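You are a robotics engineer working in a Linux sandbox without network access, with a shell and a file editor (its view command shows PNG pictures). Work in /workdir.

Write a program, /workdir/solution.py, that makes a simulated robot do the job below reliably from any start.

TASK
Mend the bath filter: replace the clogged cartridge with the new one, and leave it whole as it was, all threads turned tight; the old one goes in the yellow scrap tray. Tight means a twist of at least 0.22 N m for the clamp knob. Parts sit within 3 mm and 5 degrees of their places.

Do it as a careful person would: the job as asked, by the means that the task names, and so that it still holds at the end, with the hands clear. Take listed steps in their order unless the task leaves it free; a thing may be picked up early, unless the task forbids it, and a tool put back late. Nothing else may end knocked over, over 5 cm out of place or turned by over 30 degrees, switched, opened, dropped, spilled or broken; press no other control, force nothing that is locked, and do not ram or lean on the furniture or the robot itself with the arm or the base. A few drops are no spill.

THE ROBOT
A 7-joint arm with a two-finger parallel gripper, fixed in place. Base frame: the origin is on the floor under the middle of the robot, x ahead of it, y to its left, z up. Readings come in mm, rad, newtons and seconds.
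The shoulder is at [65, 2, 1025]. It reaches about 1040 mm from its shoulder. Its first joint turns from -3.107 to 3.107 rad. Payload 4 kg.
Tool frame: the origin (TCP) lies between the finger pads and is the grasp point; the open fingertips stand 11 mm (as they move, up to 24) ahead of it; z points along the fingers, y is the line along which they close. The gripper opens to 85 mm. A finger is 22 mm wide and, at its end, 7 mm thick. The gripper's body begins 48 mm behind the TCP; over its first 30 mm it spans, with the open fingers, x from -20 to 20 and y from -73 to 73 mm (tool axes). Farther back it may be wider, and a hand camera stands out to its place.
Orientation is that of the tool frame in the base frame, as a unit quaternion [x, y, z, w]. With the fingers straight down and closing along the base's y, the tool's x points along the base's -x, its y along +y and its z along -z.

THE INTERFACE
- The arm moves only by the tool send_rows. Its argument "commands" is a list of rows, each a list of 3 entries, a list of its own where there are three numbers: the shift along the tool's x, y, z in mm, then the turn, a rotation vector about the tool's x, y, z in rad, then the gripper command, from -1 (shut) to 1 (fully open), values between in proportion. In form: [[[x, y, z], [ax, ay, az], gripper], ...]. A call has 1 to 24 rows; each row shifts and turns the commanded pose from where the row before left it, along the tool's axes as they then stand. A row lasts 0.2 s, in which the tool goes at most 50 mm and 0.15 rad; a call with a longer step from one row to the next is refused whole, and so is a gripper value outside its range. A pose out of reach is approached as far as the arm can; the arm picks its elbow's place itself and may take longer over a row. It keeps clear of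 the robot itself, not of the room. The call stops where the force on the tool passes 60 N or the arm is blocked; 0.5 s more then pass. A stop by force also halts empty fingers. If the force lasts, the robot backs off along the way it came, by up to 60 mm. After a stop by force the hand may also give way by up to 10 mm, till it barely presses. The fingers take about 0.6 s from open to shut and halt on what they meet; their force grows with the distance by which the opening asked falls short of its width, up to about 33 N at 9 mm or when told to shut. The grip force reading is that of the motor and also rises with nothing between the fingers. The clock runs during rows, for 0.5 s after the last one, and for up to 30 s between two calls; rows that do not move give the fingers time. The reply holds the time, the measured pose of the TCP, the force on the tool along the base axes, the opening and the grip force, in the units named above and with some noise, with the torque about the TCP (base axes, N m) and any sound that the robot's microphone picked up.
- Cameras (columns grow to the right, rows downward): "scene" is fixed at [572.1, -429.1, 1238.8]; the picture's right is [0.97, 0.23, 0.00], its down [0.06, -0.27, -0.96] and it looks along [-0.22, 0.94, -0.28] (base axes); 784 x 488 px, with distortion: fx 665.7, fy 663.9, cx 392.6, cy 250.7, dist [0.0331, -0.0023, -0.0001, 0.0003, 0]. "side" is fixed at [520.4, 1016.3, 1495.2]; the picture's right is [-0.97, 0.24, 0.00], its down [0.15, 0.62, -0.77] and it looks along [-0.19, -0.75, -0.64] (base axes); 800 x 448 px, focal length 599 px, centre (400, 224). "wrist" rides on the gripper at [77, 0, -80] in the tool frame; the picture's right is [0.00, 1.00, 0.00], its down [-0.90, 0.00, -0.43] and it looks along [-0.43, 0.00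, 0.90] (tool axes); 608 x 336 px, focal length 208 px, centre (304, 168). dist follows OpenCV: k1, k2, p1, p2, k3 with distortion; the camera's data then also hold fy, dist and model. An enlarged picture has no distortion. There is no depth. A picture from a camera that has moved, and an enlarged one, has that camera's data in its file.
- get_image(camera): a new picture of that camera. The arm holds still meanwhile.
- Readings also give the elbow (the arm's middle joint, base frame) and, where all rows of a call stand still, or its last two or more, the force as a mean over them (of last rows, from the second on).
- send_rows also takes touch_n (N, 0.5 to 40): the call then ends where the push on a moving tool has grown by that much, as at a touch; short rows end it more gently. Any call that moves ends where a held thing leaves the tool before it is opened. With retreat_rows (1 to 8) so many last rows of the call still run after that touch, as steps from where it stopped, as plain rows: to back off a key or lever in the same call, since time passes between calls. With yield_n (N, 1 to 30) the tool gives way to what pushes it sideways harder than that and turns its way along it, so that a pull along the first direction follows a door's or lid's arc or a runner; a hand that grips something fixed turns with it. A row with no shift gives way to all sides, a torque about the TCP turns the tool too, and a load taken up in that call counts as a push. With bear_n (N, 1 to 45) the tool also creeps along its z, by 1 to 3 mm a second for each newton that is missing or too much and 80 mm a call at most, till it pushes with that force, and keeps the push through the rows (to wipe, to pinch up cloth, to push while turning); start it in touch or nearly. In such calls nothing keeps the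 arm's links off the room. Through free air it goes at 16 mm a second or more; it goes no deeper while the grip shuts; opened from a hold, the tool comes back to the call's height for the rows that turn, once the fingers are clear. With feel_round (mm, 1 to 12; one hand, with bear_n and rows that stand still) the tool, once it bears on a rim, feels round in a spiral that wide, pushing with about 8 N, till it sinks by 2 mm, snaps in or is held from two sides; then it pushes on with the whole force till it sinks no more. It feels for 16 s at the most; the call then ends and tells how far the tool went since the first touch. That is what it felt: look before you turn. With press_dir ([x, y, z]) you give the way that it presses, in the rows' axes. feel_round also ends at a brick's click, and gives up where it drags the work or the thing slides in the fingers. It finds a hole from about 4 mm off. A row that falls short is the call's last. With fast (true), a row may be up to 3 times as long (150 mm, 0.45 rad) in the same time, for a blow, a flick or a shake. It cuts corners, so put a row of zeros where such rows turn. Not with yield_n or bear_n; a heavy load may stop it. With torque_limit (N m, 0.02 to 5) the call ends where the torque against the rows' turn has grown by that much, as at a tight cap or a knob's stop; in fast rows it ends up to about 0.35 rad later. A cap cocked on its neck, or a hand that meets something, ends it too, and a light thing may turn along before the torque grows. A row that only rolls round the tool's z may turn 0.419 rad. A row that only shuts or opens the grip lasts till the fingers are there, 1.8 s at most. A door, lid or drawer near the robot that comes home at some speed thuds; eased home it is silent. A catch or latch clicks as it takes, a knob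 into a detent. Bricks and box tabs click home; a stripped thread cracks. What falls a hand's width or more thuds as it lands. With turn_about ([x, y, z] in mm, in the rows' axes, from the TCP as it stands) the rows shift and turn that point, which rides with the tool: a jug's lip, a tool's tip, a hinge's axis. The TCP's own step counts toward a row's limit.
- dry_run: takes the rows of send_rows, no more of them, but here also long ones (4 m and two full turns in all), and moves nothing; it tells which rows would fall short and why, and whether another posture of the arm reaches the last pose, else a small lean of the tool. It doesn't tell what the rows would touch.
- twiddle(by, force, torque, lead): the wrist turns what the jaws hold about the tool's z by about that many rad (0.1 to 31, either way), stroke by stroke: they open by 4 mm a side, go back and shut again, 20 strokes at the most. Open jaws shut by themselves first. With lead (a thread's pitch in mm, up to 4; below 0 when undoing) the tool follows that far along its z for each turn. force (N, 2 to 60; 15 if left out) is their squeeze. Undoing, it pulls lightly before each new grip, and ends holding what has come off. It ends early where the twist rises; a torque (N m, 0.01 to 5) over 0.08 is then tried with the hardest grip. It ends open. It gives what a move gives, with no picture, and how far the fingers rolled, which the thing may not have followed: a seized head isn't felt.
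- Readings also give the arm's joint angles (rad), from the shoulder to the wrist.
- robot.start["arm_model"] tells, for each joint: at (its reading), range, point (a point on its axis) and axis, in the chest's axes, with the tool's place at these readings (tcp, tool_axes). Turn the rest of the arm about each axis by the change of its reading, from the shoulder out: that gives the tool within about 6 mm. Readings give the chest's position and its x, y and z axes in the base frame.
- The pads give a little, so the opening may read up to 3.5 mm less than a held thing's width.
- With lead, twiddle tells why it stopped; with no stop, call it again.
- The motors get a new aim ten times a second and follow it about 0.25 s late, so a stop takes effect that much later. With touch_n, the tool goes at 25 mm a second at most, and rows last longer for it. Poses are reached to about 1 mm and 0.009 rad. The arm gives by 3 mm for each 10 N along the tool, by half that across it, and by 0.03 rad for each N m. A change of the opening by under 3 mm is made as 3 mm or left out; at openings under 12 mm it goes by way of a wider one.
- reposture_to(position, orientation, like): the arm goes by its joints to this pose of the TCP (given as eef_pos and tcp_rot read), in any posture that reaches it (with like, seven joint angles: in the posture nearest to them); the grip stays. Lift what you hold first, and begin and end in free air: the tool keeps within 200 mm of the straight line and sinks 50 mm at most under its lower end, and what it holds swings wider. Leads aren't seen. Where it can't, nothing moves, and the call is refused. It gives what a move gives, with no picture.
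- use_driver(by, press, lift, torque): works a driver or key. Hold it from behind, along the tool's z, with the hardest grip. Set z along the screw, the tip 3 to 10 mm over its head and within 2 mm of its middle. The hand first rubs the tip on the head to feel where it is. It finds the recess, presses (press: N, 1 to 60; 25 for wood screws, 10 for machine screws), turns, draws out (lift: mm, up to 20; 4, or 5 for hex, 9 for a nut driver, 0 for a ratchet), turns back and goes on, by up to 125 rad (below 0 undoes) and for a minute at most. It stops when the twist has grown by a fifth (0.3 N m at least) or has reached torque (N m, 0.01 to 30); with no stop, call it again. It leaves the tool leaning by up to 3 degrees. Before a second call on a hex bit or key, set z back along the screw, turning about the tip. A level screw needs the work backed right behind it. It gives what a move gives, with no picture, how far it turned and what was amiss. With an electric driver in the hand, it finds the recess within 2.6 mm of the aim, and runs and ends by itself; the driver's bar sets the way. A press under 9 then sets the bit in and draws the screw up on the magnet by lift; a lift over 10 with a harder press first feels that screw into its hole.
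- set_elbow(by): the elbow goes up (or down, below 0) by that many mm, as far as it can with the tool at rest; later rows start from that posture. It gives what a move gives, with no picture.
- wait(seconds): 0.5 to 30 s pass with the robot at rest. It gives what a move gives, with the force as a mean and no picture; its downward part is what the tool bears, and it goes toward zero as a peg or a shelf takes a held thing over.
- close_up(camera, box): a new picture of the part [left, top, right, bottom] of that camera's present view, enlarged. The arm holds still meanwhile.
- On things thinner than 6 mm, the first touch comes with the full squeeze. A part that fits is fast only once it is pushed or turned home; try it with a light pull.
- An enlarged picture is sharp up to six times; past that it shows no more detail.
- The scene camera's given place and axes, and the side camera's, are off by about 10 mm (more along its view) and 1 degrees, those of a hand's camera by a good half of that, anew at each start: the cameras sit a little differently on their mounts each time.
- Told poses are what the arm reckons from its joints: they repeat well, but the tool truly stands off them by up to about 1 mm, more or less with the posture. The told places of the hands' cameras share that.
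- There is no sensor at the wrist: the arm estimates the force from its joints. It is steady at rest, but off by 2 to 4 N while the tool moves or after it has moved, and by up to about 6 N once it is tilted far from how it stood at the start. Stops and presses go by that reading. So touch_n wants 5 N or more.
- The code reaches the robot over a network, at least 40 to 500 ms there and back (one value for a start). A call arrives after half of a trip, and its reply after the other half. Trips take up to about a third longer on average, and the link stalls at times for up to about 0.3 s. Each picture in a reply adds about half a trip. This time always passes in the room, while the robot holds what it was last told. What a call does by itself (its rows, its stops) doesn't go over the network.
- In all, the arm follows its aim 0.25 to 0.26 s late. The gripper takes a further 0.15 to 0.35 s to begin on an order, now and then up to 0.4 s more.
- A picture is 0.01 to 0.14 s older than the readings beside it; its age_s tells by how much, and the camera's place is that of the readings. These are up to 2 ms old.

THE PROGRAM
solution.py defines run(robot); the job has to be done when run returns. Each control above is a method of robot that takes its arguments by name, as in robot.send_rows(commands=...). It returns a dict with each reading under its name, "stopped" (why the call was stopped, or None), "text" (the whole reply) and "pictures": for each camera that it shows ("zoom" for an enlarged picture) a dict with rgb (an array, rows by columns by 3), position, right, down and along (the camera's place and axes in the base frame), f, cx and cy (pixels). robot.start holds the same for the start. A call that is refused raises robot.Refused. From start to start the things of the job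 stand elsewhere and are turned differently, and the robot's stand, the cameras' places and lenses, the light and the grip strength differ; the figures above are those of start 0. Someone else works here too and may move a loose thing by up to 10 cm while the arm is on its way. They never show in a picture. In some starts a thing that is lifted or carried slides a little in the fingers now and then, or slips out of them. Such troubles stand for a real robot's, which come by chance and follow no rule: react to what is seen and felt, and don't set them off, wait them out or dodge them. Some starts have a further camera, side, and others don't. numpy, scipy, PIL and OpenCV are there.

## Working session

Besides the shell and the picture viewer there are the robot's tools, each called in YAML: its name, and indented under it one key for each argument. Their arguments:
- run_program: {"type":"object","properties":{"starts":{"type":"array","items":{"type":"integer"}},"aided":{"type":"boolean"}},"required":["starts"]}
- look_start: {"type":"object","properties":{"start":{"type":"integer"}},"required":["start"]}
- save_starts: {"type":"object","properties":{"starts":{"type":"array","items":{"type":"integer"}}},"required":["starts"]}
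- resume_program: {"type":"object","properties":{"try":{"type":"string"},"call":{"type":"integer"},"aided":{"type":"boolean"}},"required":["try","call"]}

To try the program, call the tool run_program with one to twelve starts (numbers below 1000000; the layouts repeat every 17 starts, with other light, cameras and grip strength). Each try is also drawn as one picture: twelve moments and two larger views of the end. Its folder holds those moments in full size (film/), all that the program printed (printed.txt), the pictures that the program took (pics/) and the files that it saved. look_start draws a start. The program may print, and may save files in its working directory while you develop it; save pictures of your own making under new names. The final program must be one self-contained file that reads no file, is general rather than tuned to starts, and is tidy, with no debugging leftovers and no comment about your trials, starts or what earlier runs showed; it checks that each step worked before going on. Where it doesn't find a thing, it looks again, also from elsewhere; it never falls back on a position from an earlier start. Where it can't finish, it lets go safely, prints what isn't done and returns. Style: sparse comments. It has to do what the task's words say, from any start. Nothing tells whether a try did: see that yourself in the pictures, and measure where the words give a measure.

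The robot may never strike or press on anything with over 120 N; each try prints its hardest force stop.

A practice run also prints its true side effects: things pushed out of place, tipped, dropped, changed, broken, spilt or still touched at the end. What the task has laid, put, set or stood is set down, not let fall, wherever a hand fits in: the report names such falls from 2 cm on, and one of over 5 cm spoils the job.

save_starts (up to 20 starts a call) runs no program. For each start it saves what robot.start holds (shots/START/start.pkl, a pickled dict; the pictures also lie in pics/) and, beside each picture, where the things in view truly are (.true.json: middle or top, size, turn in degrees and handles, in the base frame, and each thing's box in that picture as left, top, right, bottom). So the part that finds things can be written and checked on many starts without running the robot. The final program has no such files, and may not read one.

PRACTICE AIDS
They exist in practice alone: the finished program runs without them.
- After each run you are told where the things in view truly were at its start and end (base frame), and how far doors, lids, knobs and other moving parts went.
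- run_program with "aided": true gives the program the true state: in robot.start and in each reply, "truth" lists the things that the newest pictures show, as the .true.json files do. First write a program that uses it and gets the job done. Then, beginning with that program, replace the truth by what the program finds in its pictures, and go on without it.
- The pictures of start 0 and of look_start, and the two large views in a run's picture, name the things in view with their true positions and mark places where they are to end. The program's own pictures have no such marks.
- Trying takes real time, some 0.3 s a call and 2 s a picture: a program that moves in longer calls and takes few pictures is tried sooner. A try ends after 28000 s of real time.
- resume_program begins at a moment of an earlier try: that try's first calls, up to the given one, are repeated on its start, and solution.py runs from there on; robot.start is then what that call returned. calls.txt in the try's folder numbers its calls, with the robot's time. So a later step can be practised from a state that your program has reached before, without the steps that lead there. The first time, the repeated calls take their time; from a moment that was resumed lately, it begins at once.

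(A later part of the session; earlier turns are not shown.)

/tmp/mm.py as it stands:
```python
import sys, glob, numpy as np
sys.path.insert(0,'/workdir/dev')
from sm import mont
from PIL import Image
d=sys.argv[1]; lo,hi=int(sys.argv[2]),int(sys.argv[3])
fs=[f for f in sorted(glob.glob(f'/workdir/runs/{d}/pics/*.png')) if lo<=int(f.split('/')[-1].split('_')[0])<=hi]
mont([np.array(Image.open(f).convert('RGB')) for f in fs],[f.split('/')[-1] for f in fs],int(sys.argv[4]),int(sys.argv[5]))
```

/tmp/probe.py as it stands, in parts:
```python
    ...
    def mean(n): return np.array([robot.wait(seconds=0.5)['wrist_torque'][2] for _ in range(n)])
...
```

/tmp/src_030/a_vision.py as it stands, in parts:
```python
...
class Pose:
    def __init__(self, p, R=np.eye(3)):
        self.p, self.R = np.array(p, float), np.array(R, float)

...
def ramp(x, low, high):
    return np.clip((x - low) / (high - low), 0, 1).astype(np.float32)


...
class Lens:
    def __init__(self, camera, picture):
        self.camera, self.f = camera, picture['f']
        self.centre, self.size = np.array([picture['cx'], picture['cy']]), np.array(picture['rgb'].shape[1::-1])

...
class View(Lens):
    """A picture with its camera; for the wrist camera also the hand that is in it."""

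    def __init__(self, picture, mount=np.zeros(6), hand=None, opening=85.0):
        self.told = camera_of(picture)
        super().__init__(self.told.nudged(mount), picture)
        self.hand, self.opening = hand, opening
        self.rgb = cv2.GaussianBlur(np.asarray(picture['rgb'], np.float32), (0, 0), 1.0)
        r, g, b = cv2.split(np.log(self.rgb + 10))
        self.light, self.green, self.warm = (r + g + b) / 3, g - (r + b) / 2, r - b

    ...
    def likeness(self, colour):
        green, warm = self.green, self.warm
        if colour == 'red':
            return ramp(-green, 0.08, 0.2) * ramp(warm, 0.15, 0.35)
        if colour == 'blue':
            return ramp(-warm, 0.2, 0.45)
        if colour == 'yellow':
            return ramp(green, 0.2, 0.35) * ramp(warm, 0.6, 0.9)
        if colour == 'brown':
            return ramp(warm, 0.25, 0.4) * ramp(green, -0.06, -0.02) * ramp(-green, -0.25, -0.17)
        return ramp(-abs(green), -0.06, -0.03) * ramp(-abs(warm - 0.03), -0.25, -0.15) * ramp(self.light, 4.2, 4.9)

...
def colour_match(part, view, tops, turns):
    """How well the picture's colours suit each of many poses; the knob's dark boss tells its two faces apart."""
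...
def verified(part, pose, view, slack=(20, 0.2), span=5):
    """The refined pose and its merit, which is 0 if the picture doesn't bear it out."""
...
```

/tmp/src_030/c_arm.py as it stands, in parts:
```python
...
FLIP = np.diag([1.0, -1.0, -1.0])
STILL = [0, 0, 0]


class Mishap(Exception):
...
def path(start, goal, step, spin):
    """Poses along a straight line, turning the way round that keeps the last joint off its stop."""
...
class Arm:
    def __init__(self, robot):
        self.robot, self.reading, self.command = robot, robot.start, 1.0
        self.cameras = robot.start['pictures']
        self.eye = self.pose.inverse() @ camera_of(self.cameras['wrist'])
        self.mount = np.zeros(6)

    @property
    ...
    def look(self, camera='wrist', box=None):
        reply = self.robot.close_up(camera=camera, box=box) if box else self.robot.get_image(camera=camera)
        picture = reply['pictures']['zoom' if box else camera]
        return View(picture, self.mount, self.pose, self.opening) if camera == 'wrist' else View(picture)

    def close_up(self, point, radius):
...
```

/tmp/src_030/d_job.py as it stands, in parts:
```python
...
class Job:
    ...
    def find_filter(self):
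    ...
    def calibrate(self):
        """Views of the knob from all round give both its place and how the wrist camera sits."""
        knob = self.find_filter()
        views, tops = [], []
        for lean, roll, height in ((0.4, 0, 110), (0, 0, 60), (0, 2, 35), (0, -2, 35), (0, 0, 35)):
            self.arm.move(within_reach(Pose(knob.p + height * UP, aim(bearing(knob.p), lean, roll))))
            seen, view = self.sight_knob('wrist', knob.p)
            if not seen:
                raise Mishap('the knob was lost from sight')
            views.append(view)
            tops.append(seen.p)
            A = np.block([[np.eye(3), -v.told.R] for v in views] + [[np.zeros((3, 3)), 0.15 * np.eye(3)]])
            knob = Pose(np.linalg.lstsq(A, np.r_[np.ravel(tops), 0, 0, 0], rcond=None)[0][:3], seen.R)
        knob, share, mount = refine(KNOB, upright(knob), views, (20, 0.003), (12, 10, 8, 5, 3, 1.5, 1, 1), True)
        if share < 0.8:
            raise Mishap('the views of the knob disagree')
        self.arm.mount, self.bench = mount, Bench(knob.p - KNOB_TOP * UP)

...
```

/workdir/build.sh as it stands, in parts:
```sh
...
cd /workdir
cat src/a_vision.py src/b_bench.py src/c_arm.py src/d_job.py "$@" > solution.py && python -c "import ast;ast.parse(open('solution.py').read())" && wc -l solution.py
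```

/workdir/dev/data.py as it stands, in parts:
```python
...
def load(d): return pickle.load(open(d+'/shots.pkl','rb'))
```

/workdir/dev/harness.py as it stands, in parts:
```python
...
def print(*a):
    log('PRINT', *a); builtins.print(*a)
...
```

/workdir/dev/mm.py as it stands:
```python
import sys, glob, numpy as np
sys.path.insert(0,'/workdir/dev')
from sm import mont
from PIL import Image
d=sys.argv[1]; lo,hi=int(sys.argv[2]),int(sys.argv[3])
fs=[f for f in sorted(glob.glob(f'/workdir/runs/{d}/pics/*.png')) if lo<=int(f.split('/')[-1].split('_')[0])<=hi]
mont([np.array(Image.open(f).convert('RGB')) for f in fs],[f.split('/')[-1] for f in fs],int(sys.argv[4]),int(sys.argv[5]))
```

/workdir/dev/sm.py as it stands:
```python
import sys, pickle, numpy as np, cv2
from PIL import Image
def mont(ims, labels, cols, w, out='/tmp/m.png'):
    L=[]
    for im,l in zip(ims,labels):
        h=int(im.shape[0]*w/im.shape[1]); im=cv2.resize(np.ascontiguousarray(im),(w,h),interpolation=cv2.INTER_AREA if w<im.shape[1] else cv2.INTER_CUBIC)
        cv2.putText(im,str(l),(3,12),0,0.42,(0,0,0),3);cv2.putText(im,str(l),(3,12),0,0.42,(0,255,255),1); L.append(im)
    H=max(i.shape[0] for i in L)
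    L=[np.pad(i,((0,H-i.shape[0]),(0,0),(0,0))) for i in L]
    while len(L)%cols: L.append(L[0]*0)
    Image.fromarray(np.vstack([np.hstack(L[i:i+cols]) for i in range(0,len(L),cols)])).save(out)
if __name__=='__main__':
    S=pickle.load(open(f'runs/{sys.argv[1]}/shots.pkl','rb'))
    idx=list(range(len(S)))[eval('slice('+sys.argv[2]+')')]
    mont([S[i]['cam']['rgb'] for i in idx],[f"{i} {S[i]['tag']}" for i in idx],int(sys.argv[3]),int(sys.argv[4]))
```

View /tmp/m.png

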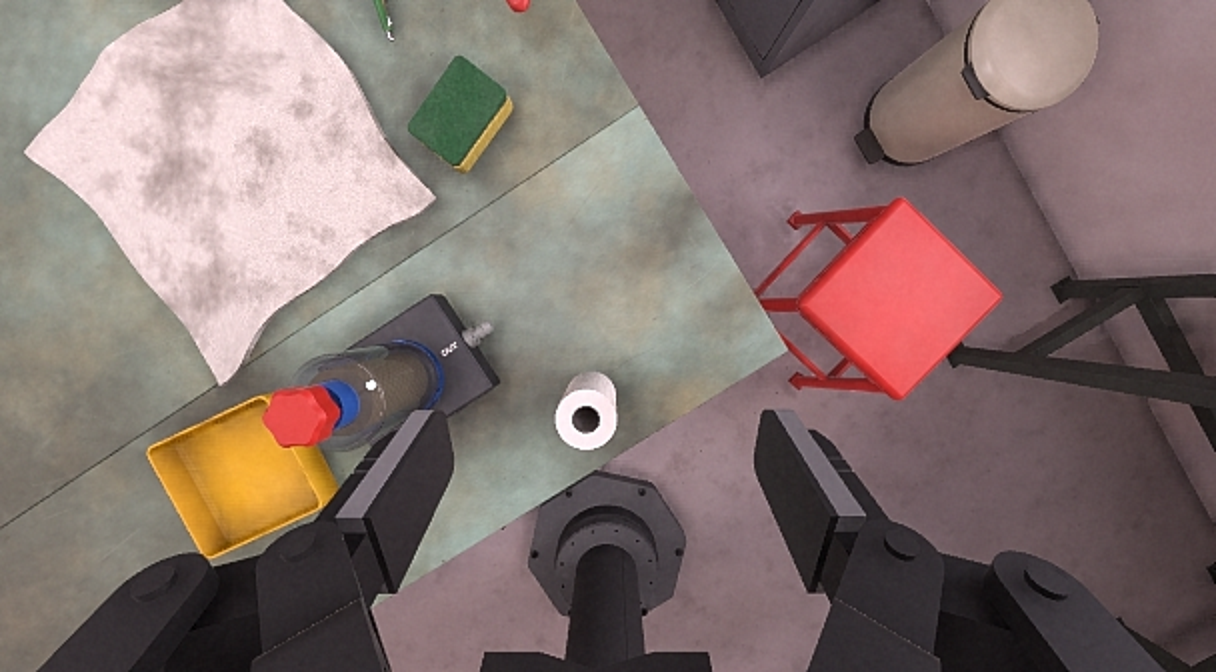

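```bash
cd /workdir && python - <<'E'
import re
def sub(f,a,b):
    s=open(f).read(); assert s.count(a)==1,(f,a,s.count(a)); open(f,'w').write(s.replace(a,b))
sub('src/a_vision.py','''    def __init__(self, picture, mount=np.zeros(6), hand=None, opening=85.0):''','''    def __init__(self, picture, mount=np.zeros(6), gains=1.0, hand=None, opening=85.0):''')
sub('src/a_vision.py','''cv2.GaussianBlur(np.asarray(picture['rgb'], np.float32), (0, 0), 1.0)''','''cv2.GaussianBlur(np.float32(np.minimum(gains * picture['rgb'], 255)), (0, 0), 1.0)''')
sub('src/a_vision.py','''        return ramp(-abs(green), -0.06, -0.03) * ramp(-abs(warm - 0.03), -0.25, -0.15) * ramp(self.light, 4.2, 4.9)''',
'''        grey = ramp(-abs(green + 0.01), -0.07, -0.04) * ramp(-abs(warm - 0.03), -0.25, -0.15)
        return grey * ramp(self.light, 4.2, 4.9)''')
sub('src/c_arm.py','''        self.mount = np.zeros(6)
''','''        self.mount, self.gains = np.zeros(6), np.ones(3)
''')
sub('src/c_arm.py','''View(picture, self.mount, self.pose, self.opening) if camera == 'wrist' else View(picture)
''','''View(picture, self.mount, self.gains, self.pose, self.opening) if camera == 'wrist' else View(picture)

    def balance_colours(self):
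        """Take out the wrist camera's colour cast, going by the open gripper's grey knuckles in its picture."""
        rgb = self.look().rgb / self.gains
        columns = abs(abs(np.linspace(-1, 1, rgb.shape[1])) - 0.56) < 0.12
        gains = (KNUCKLE_TINT / rgb[-len(rgb) // 7:, columns].mean((0, 1))) ** 0.8
        self.gains = gains / gains.min()
''')
sub('src/c_arm.py','''STILL = [0, 0, 0]
''','''STILL = [0, 0, 0]
KNUCKLE_TINT = np.array([1.04, 0.98, 0.98])
''')
sub('src/d_job.py','''        knob = self.find_filter()
''','''        knob = self.find_filter()
        self.arm.balance_colours()
''')
E
./build.sh && cat > /tmp/t.py <<'E'
import sys, json, numpy as np, cv2, glob
sys.path.insert(0,'/workdir')
from PIL import Image
import solution as S
def pic(d,n):
    j=json.load(open(f'/workdir/runs/{d}/pics/{n}.json')); j['rgb']=np.array(Image.open(f'/workdir/runs/{d}/pics/{n}.png').convert('RGB')); return j
d='030_start211'
rgb=pic(d,'006_wrist')['rgb'].astype(float)
columns = abs(abs(np.linspace(-1, 1, rgb.shape[1])) - 0.56) < 0.12
print(np.nonzero(columns)[0][[0,72,73,-1]], -len(rgb)//7)
g=(S.KNUCKLE_TINT / rgb[-len(rgb) // 7:, columns].mean((0, 1))) ** 0.8; g/=g.min(); print(g)
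for n in ('051_zoom','297_zoom','305_zoom','311_zoom','315_zoom','332_zoom'):
    for gains in (1.0,g):
        v=S.View(pic(d,n),gains=gains)
        pose=S.Pose([618,149,860])
        p,m=S.verified(S.NEW,pose,v,(10,0.03),8)
        print(n,p.p.round(1),round(m,2),round(float(S.colour_match(S.NEW,v,p.p[None],p.R[None])[0]),2),end=' | ')
    print()
v=S.View(pic(d,'292_wrist'),gains=g)
Image.fromarray(np.uint8(np.vstack([np.hstack([v.rgb,np.dstack([v.likeness('white')]*3)*255]),np.hstack([np.dstack([v.likeness('brown')]*3)*255,np.dstack([v.likeness('red'),v.likeness('yellow'),v.likeness('blue')])*255])]))).save('/tmp/m.png')
E
python /tmp/t.py
```

```text
1303 solution.py
[ 98 438 439 509] -48
[1.         1.06048021 1.006271  ]
051_zoom [618.1 149.4 861.6] 0.67 0.86 | 051_zoom [618.1 149.4 861.6] 0.74 0.94 | 
297_zoom [618.6 151.1 859.6] 0.87 0.89 | 297_zoom [618.6 151.1 859.6] 0.9 0.92 | 
305_zoom [616.5 149.3 859.3] 1.0 1.0 | 305_zoom [616.5 149.3 859.3] 1.0 1.0 | 
311_zoom [617.8 149.6 861.1] 0.92 0.95 | 311_zoom [617.8 149.6 861.1] 0.92 0.95 | 
315_zoom [618.9 151.1 859.3] 0.87 0.89 | 315_zoom [618.9 151.1 859.3] 0.9 0.92 | 
332_zoom [615.3 149.5 859.1] 0.91 0.96 | 332_zoom [615.4 149.4 859.2] 0.92 0.97 | 
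```

View /tmp/m.png

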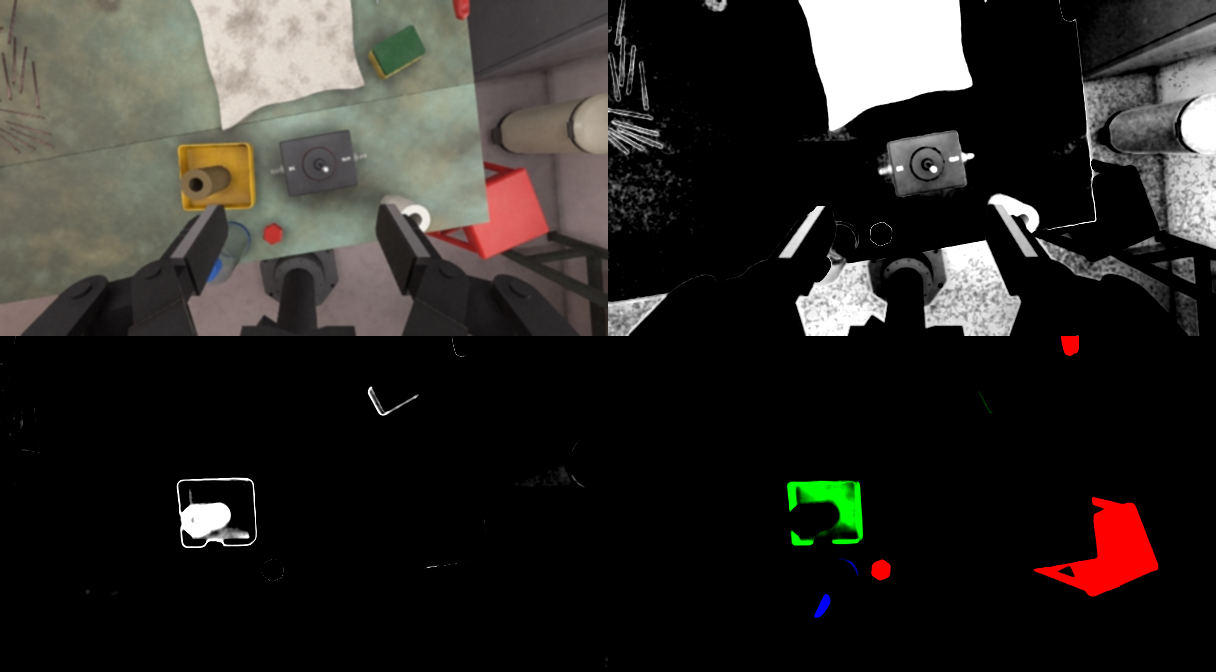

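```bash
cd /workdir && cat > /tmp/t2.py <<'E'
import sys, json, numpy as np, cv2, glob
sys.path.insert(0,'/workdir/runs/030_start211')
from PIL import Image
import solution as S
print(S.__file__)
def pic(d,n):
    j=json.load(open(f'/workdir/runs/{d}/pics/{n}.json')); j['rgb']=np.array(Image.open(f'/workdir/runs/{d}/pics/{n}.png').convert('RGB')); return j
d='030_start211'
for n in ('051_zoom','297_zoom','305_zoom','311_zoom','315_zoom','332_zoom'):
        v=S.View(pic(d,n))
        pose=S.Pose([618,149,860])
        p,m=S.verified(S.NEW,pose,v,(10,0.03),8)
        print(n,p.p.round(1),round(m,2),round(float(S.colour_match(S.NEW,v,p.p[None],p.R[None])[0]),2))
E
cd /tmp && python /tmp/t2.py; cd /workdir; grep -v "^   #" runs/029_start4/log.txt | grep -v BASE | awk '/DROP/{f=1} f' | cut -c1-170 | head -70
```

```text
/workdir/runs/030_start211/solution.py
051_zoom [618.1 149.4 861.6] 0.0 0.42
297_zoom [618.6 151.1 859.6] 0.0 0.39
305_zoom [616.5 149.3 859.3] 0.0 0.47
311_zoom [617.8 149.6 861.1] 0.7 0.72
315_zoom [618.9 151.1 859.3] 0.0 0.39
332_zoom [615.3 149.5 859.1] 0.0 0.48
PRINT DROP clamp knob [569.0, 288.0, 981.0]
 !! carry test drop
 !! park test drop
PRINT Mishap: test drop.
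recover clamp knob
locate clamp knob [569.0, 287.7, 980.6]
 -> spot clamp knob P[665.0, 290.4, 758.4]/177.4 ERR [0.4, 1.2, -1.7] tilt 180 yaw 6.0 m0.00 m0.00 m0.37
take clamp knob
approach clamp knob
 -> inspect clamp knob None  m0.00 m0.37 m0.00
 !! approach the clamp knob has moved
 !! take the clamp knob has moved
PRINT Mishap: the clamp knob has moved.
recover clamp knob
locate clamp knob [665.02, 290.39, 758.36]
 -> spot clamp knob P[663.3, 289.0, 758.9]/176.3 ERR [-0.1, 0.6, -1.2] tilt 180 yaw 6.0 m0.00 m0.00 m0.35
take clamp knob
approach clamp knob
 -> inspect clamp knob None  m0.00 m0.35 m0.00
 !! approach the clamp knob has moved
 !! take the clamp knob has moved
PRINT Mishap: the clamp knob has moved.
recover clamp knob
locate clamp knob [663.31, 289.02, 758.85]
 -> spot clamp knob P[663.4, 288.9, 758.8]/176.6 ERR [-0.0, 0.5, -1.2] tilt 180 yaw 6.0 m0.38 m0.36 m0.00
take clamp knob
approach clamp knob
 -> inspect clamp knob None  m0.36 m0.00 m0.00
 !! approach the clamp knob has moved
 !! take the clamp knob has moved
PRINT Mishap: the clamp knob has moved.
recover clamp knob
locate clamp knob [663.41, 288.95, 758.81]
 -> spot clamp knob P[662.8, 289.9, 758.7]/176.5 ERR [-0.4, 0.8, -1.3] tilt 180 yaw 6.0 m0.00 m0.00 m0.35
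take clamp knob
approach clamp knob
 -> inspect clamp knob None  m0.00 m0.35 m0.00
 !! approach the clamp knob has moved
 !! take the clamp knob has moved
PRINT Mishap: the clamp knob has moved.
recover clamp knob
locate clamp knob [662.81, 289.95, 758.74]
 -> spot clamp knob P[663.5, 289.1, 758.7]/176.5 ERR [0.1, 0.6, -1.3] tilt 180 yaw 6.0 m0.37 m0.00 m0.00
take clamp knob
approach clamp knob
 -> inspect clamp knob None  m0.00 m0.00 m0.00
 !! approach the clamp knob has moved
 !! take the clamp knob has moved
PRINT Mishap: the clamp knob has moved.
recover clamp knob
locate clamp knob [663.54, 289.06, 758.71]
 -> spot clamp knob P[663.5, 289.0, 758.7]/176.5 ERR [0.0, 0.6, -1.3] tilt 180 yaw 6.0 m0.36 m0.00 m0.00
take clamp knob
approach clamp knob
 -> inspect clamp knob None  m0.00 m0.00 m0.00
 !! approach the clamp knob has moved
 !! take the clamp knob has moved
PRINT Mishap: the clamp knob has moved.
recover clamp knob
locate clamp knob [663.53, 288.98, 758.72]
 -> spot clamp knob P[664.0, 290.7, 758.9]/177.3 ERR [0.1, 1.1, -1.1] tilt 180 yaw 6.0 m0.36 m0.00 m0.00
take clamp knob
approach clamp knob
 -> inspect clamp knob None  m0.00 m0.00 m0.00
 !! approach the clamp knob has moved
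 !! take the clamp knob has moved
PRINT Mishap: the clamp knob has moved.
recover clamp knob
locate clamp knob [663.95, 290.65, 758.91]
 -> spot clamp knob P[663.3, 290.1, 758.5]/176.6 ERR [-0.0, 0.9, -1.5] tilt 180 yaw 6.0 m0.00 m0.40 m0.40
```

```bash
cd /workdir; cat dev/drops.py; grep -v "^   #" runs/029_start15/log.txt | grep -v BASE | awk '/DROP/{f=1} f' | cut -c1-170 | grep -v "^ -> check_hold" | head -120
```

```text
# ================= dev: deliberate drops
import random
JOB = []
_init = Job.__init__
def init(self, robot): _init(self, robot); JOB.append(self)
Job.__init__ = init
SAVED = []
_search = search
def search(part, view, *a):
    out = _search(part, view, *a)
    if DROPPED:
        SAVED.append(dict(part=part.name, view=dict(rgb=view.raw, position=view.camera.p, right=view.camera.R[:, 0], down=view.camera.R[:, 1], along=view.camera.R[:, 2], f=view.f, cx=view.centre[0], cy=view.centre[1]), hand=(view.hand.p, view.hand.R), opening=view.opening, args=a[:4], truth=TRUTH.get(part.name), out=out[0] and (out[0].p, out[0].R)))
        pickle.dump(SAVED, open('searches.pkl', 'wb'))
    return out
_vinit = View.__init__
def vinit(self, picture, *a): _vinit(self, picture, *a); self.raw = picture['rgb']
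View.__init__ = vinit
DROPPED = []
_carry, _send = Job.carry, Arm.send
STATE = dict(left=None, n=0)
def carry(self, *a, **k):
    if 'rng' not in STATE:
        STATE['rng'] = random.Random(int(self.arm.cameras['scene']['rgb'].sum()) + SEED)
        STATE['plan'] = set(STATE['rng'].sample(range(1, 5), DROPS)) | ALWAYS
    step = STEP[0]
    if step in STATE['plan'] and self.bench.poses[self.held].tilt < 0.15:
        STATE['plan'].discard(step); STATE['left'] = STATE['rng'].randint(1, 12)
    try: return _carry(self, *a, **k)
    finally: STATE['left'] = None
def send(self, rows, **limits):
    if STATE['left'] is None or limits: return _send(self, rows, **limits)
    if len(rows) <= STATE['left']:
        STATE['left'] -= len(rows); return _send(self, rows)
    k, STATE['left'] = STATE['left'], None
    part = JOB[0].held
    g = min(part.width + 12, 85) / 42.5 - 1
    _send(self, rows[:k] + [[r[0], r[1], g] for r in rows[k:k + 3]])
    _send(self, [[STILL, STILL, -1]])
    DROPPED.append(part.name); print('DROP', part.name, r1(self.pose.p, 0))
    raise Mishap('test drop')
Job.carry, Arm.send = carry, send
STEP = [-3]
_persist = Job.persist
def persist(self, *a): STEP[0] += 1; return _persist(self, *a)
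Job.persist = persist
PRINT DROP clamp knob [526.0, 227.0, 981.0]
 !! carry test drop
 !! park test drop
PRINT Mishap: test drop.
recover clamp knob
locate clamp knob [526.4, 226.9, 981.0]
 -> spot clamp knob P[517.9, 165.9, 782.7]/34.7 ERR [-2.9, -0.4, -4.0] tilt 34 yaw 28.0 m0.74 m0.64 m0.79
take clamp knob
approach clamp knob
 -> inspect clamp knob P[519.8, 166.4, 785.3]/35.0 ERR [-0.9, 0.1, -1.4] tilt 34 yaw 28.0 m0.64 m0.79 m0.86
 -> inspect clamp knob P[519.7, 166.8, 785.4]/35.0 ERR [-1.0, 0.5, -1.3] tilt 34 yaw 28.0 m0.79 m0.86 m0.85
 -> inspect clamp knob P[519.8, 166.2, 785.5]/35.2 ERR [-0.9, -0.2, -1.1] tilt 34 yaw 28.0 m0.86 m0.85 m0.88
lift clamp knob
secure
park
carry ([520.97, 107.46, 759.26] [252.97, 587.46, 759.26] [640.97, -8.54, 759.26]) 35 (P[0.0, 0.0, 26.0]/0.0 P[5.8, 4.3, 27.5]/33.8 P[10.4, 7.8, 21.0]/90.0)
secure
 -> carry clamp knob P[521.0, 107.5, 785.3]/0.0 ERR [-4.0, -0.5, -35.7] tilt 0 yaw 97.0
touch_down P[521.0, 107.5, 785.3]/0.0 5
 -> touch_down clamp knob True 
release
 -> inspect clamp knob P[522.3, 107.6, 785.4]/0.6 ERR [-1.6, -0.4, -0.6] tilt 0 yaw 98.0 m0.46 m0.00 m1.00
approach clamp knob
 -> inspect clamp knob P[523.5, 107.2, 785.5]/0.3 ERR [-0.5, -0.7, -0.5] tilt 0 yaw 98.0 m0.00 m1.00 m1.00
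 -> inspect clamp knob P[523.3, 107.3, 785.2]/0.4 ERR [-0.8, -0.7, -0.8] tilt 0 yaw 98.0 m1.00 m1.00 m1.00
 -> inspect clamp knob P[523.3, 107.2, 785.2]/0.3 ERR [-0.7, -0.9, -0.8] tilt 0 yaw 98.0 m1.00 m1.00 m1.00
lift clamp knob
secure
park
carry ([520.97, 107.46, 759.26] [252.97, 587.46, 759.26] [640.97, -8.54, 759.26]) 35 (P[0.0, 0.0, 26.0]/0.0 P[-1.9, -7.0, 27.5]/33.8)
 -> carry clamp knob P[521.0, 107.5, 785.3]/0.0 ERR [-1.0, -0.5, -34.7] tilt 0 yaw 88.0
touch_down P[521.0, 107.5, 785.3]/0.0 5
 -> touch_down clamp knob True 
release
 -> inspect clamp knob P[520.4, 107.2, 785.4]/0.2 ERR [-1.7, -0.8, -0.6] tilt 0 yaw 87.0 m0.98 m0.62 m1.00
take filter bowl
approach filter bowl
 -> inspect filter bowl P[529.3, 275.4, 927.0]/0.6 ERR [-1.4, -0.7, -1.0] tilt 0 yaw -45.0 m0.62 m1.00 m0.67
 -> inspect filter bowl P[529.3, 275.5, 926.9]/0.6 ERR [-1.4, -0.6, -1.1] tilt 0 yaw -45.0 m1.00 m0.67 m0.67
 -> inspect filter bowl P[529.4, 275.2, 926.7]/0.6 ERR [-1.2, -0.9, -1.3] tilt 0 yaw -45.0 m0.67 m0.67 m0.65
lift filter bowl
secure
park
carry ([360.97, 259.46, 759.26] [252.97, 587.46, 759.26] [640.97, -8.54, 759.26]) 35 (P[0.0, 0.0, 132.0]/0.0)
 -> carry filter bowl P[361.0, 259.5, 891.3]/0.0 ERR [-2.0, 0.5, -35.7] tilt 1 yaw -35.0
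touch_down P[361.0, 259.5, 891.3]/0.0 5
 -> touch_down filter bowl True 
release
 -> inspect filter bowl P[361.1, 259.8, 890.7]/0.6 ERR [-1.6, -0.4, -1.3] tilt 0 yaw -34.0 m0.80 m0.00 m0.84
scrap clogged cartridge
is_scrapped clogged cartridge
 -> is_scrapped clogged cartridge False 
take clogged cartridge
approach clogged cartridge
 -> inspect clogged cartridge P[528.8, 275.2, 903.0]/0.5 ERR [-1.6, 0.2, -1.0] tilt 0 yaw -45.0 m0.00 m0.84 m0.87
 -> inspect clogged cartridge P[528.9, 275.1, 903.1]/0.5 ERR [-1.5, 0.1, -0.9] tilt 0 yaw -45.0 m0.84 m0.87 m0.86
 -> inspect clogged cartridge P[529.3, 275.2, 903.1]/0.5 ERR [-1.1, 0.3, -0.9] tilt 0 yaw -45.0 m0.87 m0.86 m0.88
lift clogged cartridge
secure
carry ([300.97, 415.46, 763.26]) 60
 -> carry clogged cartridge P[301.0, 415.5, 863.3]/0.0 ERR [1.0, -1.5, -54.7] tilt 0 yaw -15.0
touch_down P[301.0, 415.5, 863.3]/0.0 5
 -> touch_down clogged cartridge True 
release
 -> inspect clogged cartridge P[300.7, 415.0, 863.1]/0.4 ERR [-0.6, -0.2, -0.9] tilt 0 yaw -15.0 m0.92 m0.92 m0.98
is_scrapped clogged cartridge
locate_tray [300.97, 415.46, 759.26]
 -> inspect clogged cartridge P[299.0, 413.9, 863.8]/0.2 ERR [-2.2, -0.9, -0.2] tilt 0 yaw -15.0 m0.92 m0.98 m0.99
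 -> is_scrapped clogged cartridge True 
fit new cartridge
take new cartridge
approach new cartridge
 -> inspect new cartridge P[667.6, 140.9, 859.4]/0.5 ERR [-0.8, -0.0, -0.6] tilt 0 yaw -95.0 m0.98 m0.99 m0.89
 -> inspect new cartridge P[667.7, 140.9, 859.1]/0.5 ERR [-0.7, 0.0, -0.9] tilt 0 yaw -95.0 m0.99 m0.89 m0.90
 -> inspect new cartridge P[668.0, 140.8, 859.1]/0.5 ERR [-0.5, -0.1, -0.9] tilt 0 yaw -95.0 m0.89 m0.90 m0.89
lift new cartridge
secure
bring_to_stud
carry ([529.12, 275.21, 954.26]) 0
secure
 -> carry new cartridge P[529.1, 275.2, 1054.3]/0.0 ERR [-0.9, -0.8, -1.7] tilt 1 yaw -77.0
lower_over_stud P[529.1, 275.2, 903.3]/0.0 0.00
touch_down P[529.1, 275.2, 903.3]/0.0 3.50
 -> touch_down new cartridge True 
release
 -> inspect new cartridge P[528.6, 275.5, 903.0]/0.4 ERR [-0.8, -0.4, -1.0] tilt 0 yaw -77.0 m0.78 m0.44 m0.86
fit filter bowl
take filter bowl
approach filter bowl
 -> inspect filter bowl P[361.0, 259.8, 890.9]/0.6 ERR [-1.7, -0.5, -1.0] tilt 0 yaw -34.0 m0.44 m0.86 m0.84
 -> inspect filter bowl P[361.2, 259.7, 890.9]/0.7 ERR [-1.5, -0.6, -1.1] tilt 0 yaw -34.0 m0.86 m0.84 m0.86
 -> inspect filter bowl P[361.4, 259.9, 890.9]/0.8 ERR [-1.4, -0.5, -1.1] tilt 0 yaw -34.0 m0.84 m0.86 m0.83
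lift filter bowl
secure
bring_to_stud
carry ([528.99, 275.29, 954.26]) 0
secure
PRINT DROP filter bowl [496.0, 273.0, 1092.0]
 !! carry test drop
 !! bring_to_stud test drop
 !! fit test drop
PRINT Mishap: test drop.
recover filter bowl
locate filter bowl [496.1, 273.1, 1091.9]
 -> spot filter bowl None  m0.00 m0.00 m0.00
 -> spot filter bowl None  m0.00 m0.00 m0.00
 -> spot filter bowl None  m0.00 m0.00 m0.00
 -> spot filter bowl None  m0.00 m0.37 m0.00
 -> spot filter bowl None  m0.00 m0.37 m0.00
 -> spot filter bowl None  m0.00 m0.00 m0.00
 -> spot filter bowl P[287.4, 201.3, 806.6]/90.3 ERR [0.7, 1.7, 7.0] tilt 90 yaw -69.0 m0.00 m0.00 m0.00
fit filter bowl
take filter bowl
approach filter bowl
 -> inspect filter bowl P[287.7, 198.7, 804.7]/90.0 ERR [0.6, 0.0, 4.7] tilt 90 yaw -69.0 m0.00 m0.00 m0.39
 -> inspect filter bowl P[286.8, 198.8, 801.0]/90.2 ERR [-0.3, 0.2, 1.2] tilt 90 yaw -69.0 m0.00 m0.39 m0.46
 !! approach the filter bowl has moved
 !! take the filter bowl has moved
 !! fit the filter bowl has moved
PRINT Mishap: the filter bowl has moved.
```

```bash
cd /workdir; grep -n -A28 "DROP" runs/029_start4/log.txt | grep pic | head; python - <<'E'
import glob
fs=sorted(glob.glob('/workdir/runs/029_start4/pics/*.png')); print([f.split('/')[-1] for f in fs[36:60]])
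E
python dev/mm.py 029_start4 218 262 3 520; grep -v "^   #" runs/029_start15/log.txt | grep -v BASE | awk '/DROP filter/{f=1} f' | cut -c1-170 | grep -v "^ -> check_hold\|^ !!" | sed -n 17,60p
```

```text
262-   #173 pic37 {'camera': 'wrist'}
263-   #174 pic38 {'camera': 'wrist', 'box': [273, 85, 375, 141]}
270-   #178 pic39 {'camera': 'wrist', 'box': [234, 142, 376, 220]}
['185_zoom.png', '193_zoom.png', '195_zoom.png', '204_wrist.png', '205_zoom.png', '210_zoom.png', '216_wrist.png', '217_zoom.png', '222_zoom.png', '228_wrist.png', '229_zoom.png', '234_zoom.png', '240_wrist.png', '241_zoom.png', '245_zoom.png', '252_wrist.png', '253_zoom.png', '257_zoom.png', '264_wrist.png', '265_zoom.png', '269_zoom.png', '274_wrist.png', '275_zoom.png', '280_zoom.png']
PRINT Mishap: the filter bowl has moved.
recover filter bowl
locate filter bowl [287.67, 198.73, 804.74]
 -> spot filter bowl None  m0.37 m0.00 m0.00
 -> spot filter bowl None  m0.00 m0.00 m0.00
 -> spot filter bowl P[404.7, 242.9, 802.6]/91.9 ERR [-3.9, -7.2, 4.8] tilt 90 yaw -69.0 m0.36 m0.37 m0.36
fit filter bowl
take filter bowl
approach filter bowl
PRINT Mishap: the hand has no room for the filter bowl.
recover filter bowl
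locate filter bowl [404.69, 242.9, 802.57]
 -> spot filter bowl None  m0.00 m0.37 m0.00
 -> spot filter bowl None  m0.00 m0.00 m0.00
 -> spot filter bowl P[402.6, 243.1, 801.4]/94.3 ERR [-5.2, -8.4, 6.4] tilt 90 yaw -69.0 m0.67 m0.63 m0.00
fit filter bowl
take filter bowl
approach filter bowl
PRINT Mishap: the hand has no room for the filter bowl.
recover filter bowl
locate filter bowl [402.63, 243.07, 801.41]
 -> spot filter bowl None  m0.00 m0.38 m0.36
 -> spot filter bowl None  m0.00 m0.43 m0.00
 -> spot filter bowl P[393.7, 216.7, 800.0]/89.5 ERR [104.8, 22.1, -0.6] tilt 90 yaw -69.0 m0.72 m0.50 m0.00
fit filter bowl
take filter bowl
approach filter bowl
 -> inspect filter bowl None  m0.50 m0.00 m0.00
PRINT Mishap: the filter bowl has moved.
recover filter bowl
locate filter bowl [393.7, 216.72, 799.96]
 -> spot filter bowl None  m0.00 m0.00 m0.00
 -> spot filter bowl None  m0.00 m0.38 m0.00
 -> spot filter bowl P[404.4, 243.2, 801.3]/91.7 ERR [-4.3, -6.6, 3.2] tilt 90 yaw -69.0 m0.37 m0.36 m0.36
fit filter bowl
take filter bowl
approach filter bowl
PRINT Mishap: the hand has no room for the filter bowl.
recover filter bowl
locate filter bowl [404.41, 243.21, 801.26]
 -> spot filter bowl None  m0.36 m0.00 m0.38
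 -> spot filter bowl P[298.9, 229.2, 846.7]/64.7 ERR [-33.0, -52.3, 18.6] tilt 90 yaw -69.0 m0.56 m0.00 m0.00
fit filter bowl
take filter bowl
```

View /tmp/m.png

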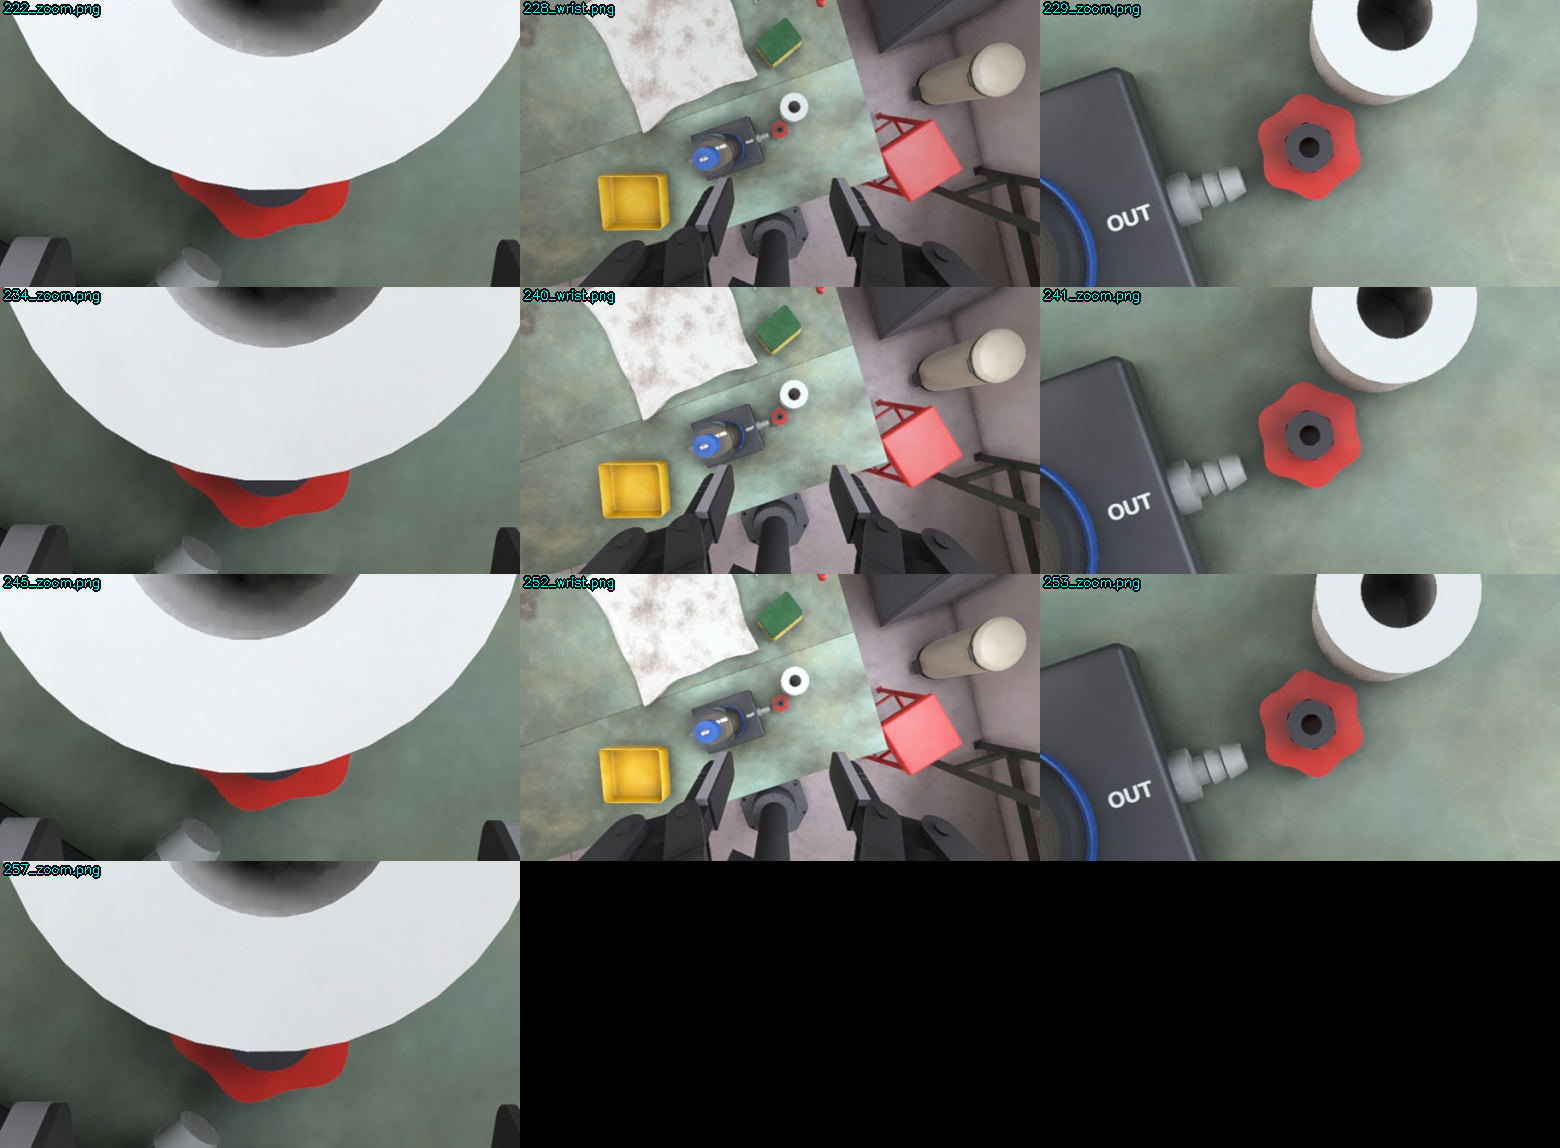

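```bash
cd /workdir; python - <<'E'
import glob
fs=sorted(glob.glob('/workdir/runs/029_start15/pics/*.png')); print([f.split('/')[-1][:5] for f in fs[70:130]])
E
grep -n -A60 "DROP filter" runs/029_start15/log.txt | grep pic | head -3; cat dev/srch.py
```

```text
['320_z', '325_z', '328_z', '330_z', '334_z', '336_z', '341_w', '342_z', '346_z', '350_z', '353_z', '359_w', '360_z', '364_z', '367_z', '369_z', '373_z', '375_z', '379_z', '382_z', '386_z', '388_z', '391_z', '398_z', '401_z', '403_z', '407_z', '409_z', '412_z', '420_w', '425_w', '426_z', '430_w', '434_w', '435_z', '441_w', '446_w', '451_w', '452_z', '470_z', '473_z', '478_w', '479_z', '484_w', '485_z', '490_w', '491_z', '497_w', '498_z', '503_w', '504_z', '508_w', '509_z', '514_w', '515_z', '521_w', '522_z', '527_w', '528_z', '539_z']
596-   #374 pic97 {'camera': 'wrist'}
602-   #379 pic98 {'camera': 'wrist'}
603-   #380 pic99 {'camera': 'wrist', 'box': [273, 196, 428, 281]}
import sys,glob,pickle,time,numpy as np
src=sys.argv[1]
exec(open(src+'/a_vision.py').read()+open(src+'/b_bench.py').read())
PARTS={p.name:p for p in (KNOB,BOWL,OLD,NEW)}
only=sys.argv[2]
for f in sorted(glob.glob('runs/0*/searches.pkl')):
    S=pickle.load(open(f,'rb')); cnt={}
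    for i,s in enumerate(S):
        t=s['truth']
        if only not in s['part'] or not t or s['view']['f']<300: continue
        key=(s['part'],tuple(t['centre']),t['tilt']); cnt[key]=cnt.get(key,0)+1
        if cnt[key]>2: continue
        part=PARTS[s['part']]
        v=View(s['view'],np.zeros(6),Pose(*s['hand']),s['opening'])
        near,radius,floors,tilts=s['args']
        if len(tilts)<=4: tilts=part.rests
        t0=time.time()
        out=search(part,v,near,radius,floors,tilts,lambda p,fl:np.ones(len(p),bool) if fl<floors[0]+60 else np.zeros(len(p),bool))[0]
        m=verified(part,out,v,(1,0.02))[1] if out else 0
        print(f[5:16],i,s['part'][:7],t['centre'],t['tilt'],'->',out and (np.round(part.middle(out)-t['centre'],1).tolist(),round(np.degrees(out.tilt))),f'{m:.2f} {time.time()-t0:.1f}s')
```

```bash
cd /workdir; python dev/mm.py 029_start15 420 491 4 390
```

```text
(no output)
```

View /tmp/m.png

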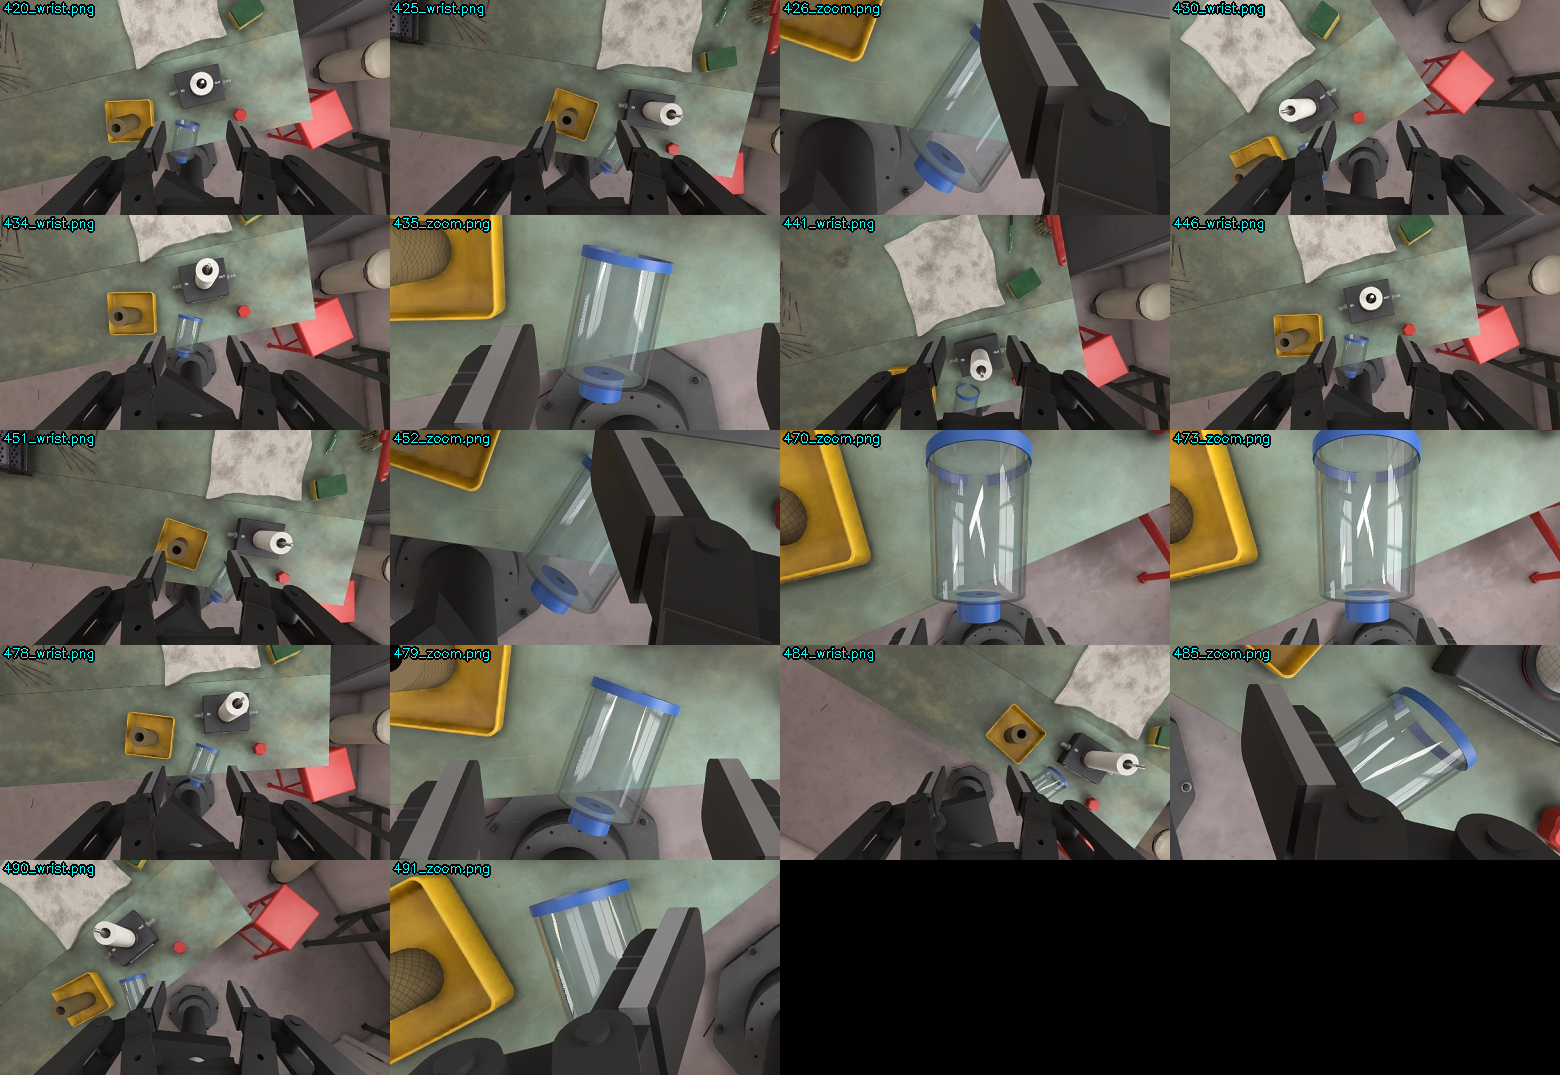

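```bash
cd /workdir; for f in runs/0*/log.txt; do grep -B3 -A0 "left the tool" $f | grep "^   #" | grep -v pic | tail -n 50 | cut -c1-150 | awk -v f=$f '{print substr(f,6,16), $0}' | grep -B1 "t.*F" | head -8; done 2>/dev/null | head -60; grep -c "slipped out\|slid in" runs/0*/printed.txt | grep -v ":0"
```

```text
025_start2002/lo    #233 dry every row is in reach
025_start2002/lo    #234 send 5  t 294.0 [732.4, 188.0, 1047.4] F [-1.2, 0.1, -0.3] 0.04 o 0.0 25.5 j [0.2, 0.9, -0.3, 0.4, 0.2, 1.6, -0.1] stopped in row 5: the held 
025_start3003/lo    #183 send 11  t 331.3 [600.3, 346.4, 1015.3] F [0.2, 0.3, 2.0] 0.11 o 0.0 26.5 j [0.4, 0.8, -0.4, 0.8, 0.3, 1.4, -0.2] stopped in row 6: the held t
025_start3003/lo    #321 dry every row is in reach
025_start3003/lo    #322 send 5  t 526.9 [621.3, 164.3, 995.7] F [0.3, 1.4, 2.4] -0.02 o 40.3 31.1 j [0.2, 0.7, -0.2, 1.0, 0.2, 1.4, -0.1] 
025_start3003/lo    #323 send 17  t 530.2 [608.2, 287.8, 995.7] F [-1.4, 0.8, 1.9] 0.28 o 0.0 18.0 j [0.3, 0.9, -0.5, 0.8, 0.4, 1.6, 1.2] stopped in row 12: the held t
026_start15/log.    #190 send 11  t 306.1 [528.2, 275.7, 1044.3] F [-0.8, 0.6, -0.5] -0.04 o 26.4 0.2 j [0.1, 0.7, -0.9, 1.1, 0.5, 1.6, -0.3] stopped in row 8: the hel
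028_start107/log    #223 send 10  t 281.2 [460.4, 347.9, 960.4] F [1.4, -1.8, 0.4] -0.07 o 7.6 23.7 j [0.3, 0.8, -0.9, 1.3, 0.6, 1.4, -0.4] stopped in row 5: the held 
028_start107/log    #286 send 2  t 350.8 [614.9, 276.0, 882.6] F [0.8, -0.4, 0.2] -0.12 o 45.2 0.1 j [0.5, 0.9, 0.1, 1.0, -0.1, 1.2, 0.1] stopped in row 2: the held th
028_start108/log    #194 send 11  t 295.8 [423.5, 310.7, 991.7] F [0.9, 1.1, -0.4] -0.09 o 27.4 0.8 j [0.1, 0.7, -1.1, 1.4, 0.6, 1.4, -0.5] stopped in row 5: the held 
028_start108/log    #285 dry every row is in reach
028_start108/log    #286 send 5  t 417.3 [502.3, 142.2, 1050.5] F [-0.2, 0.3, -0.6] 0.09 o 30.3 3.2 j [0.3, 0.4, 0.0, 1.4, 0.0, 1.4, 0.0] stopped in row 5: the held th
runs/025_start8/printed.txt:1
```

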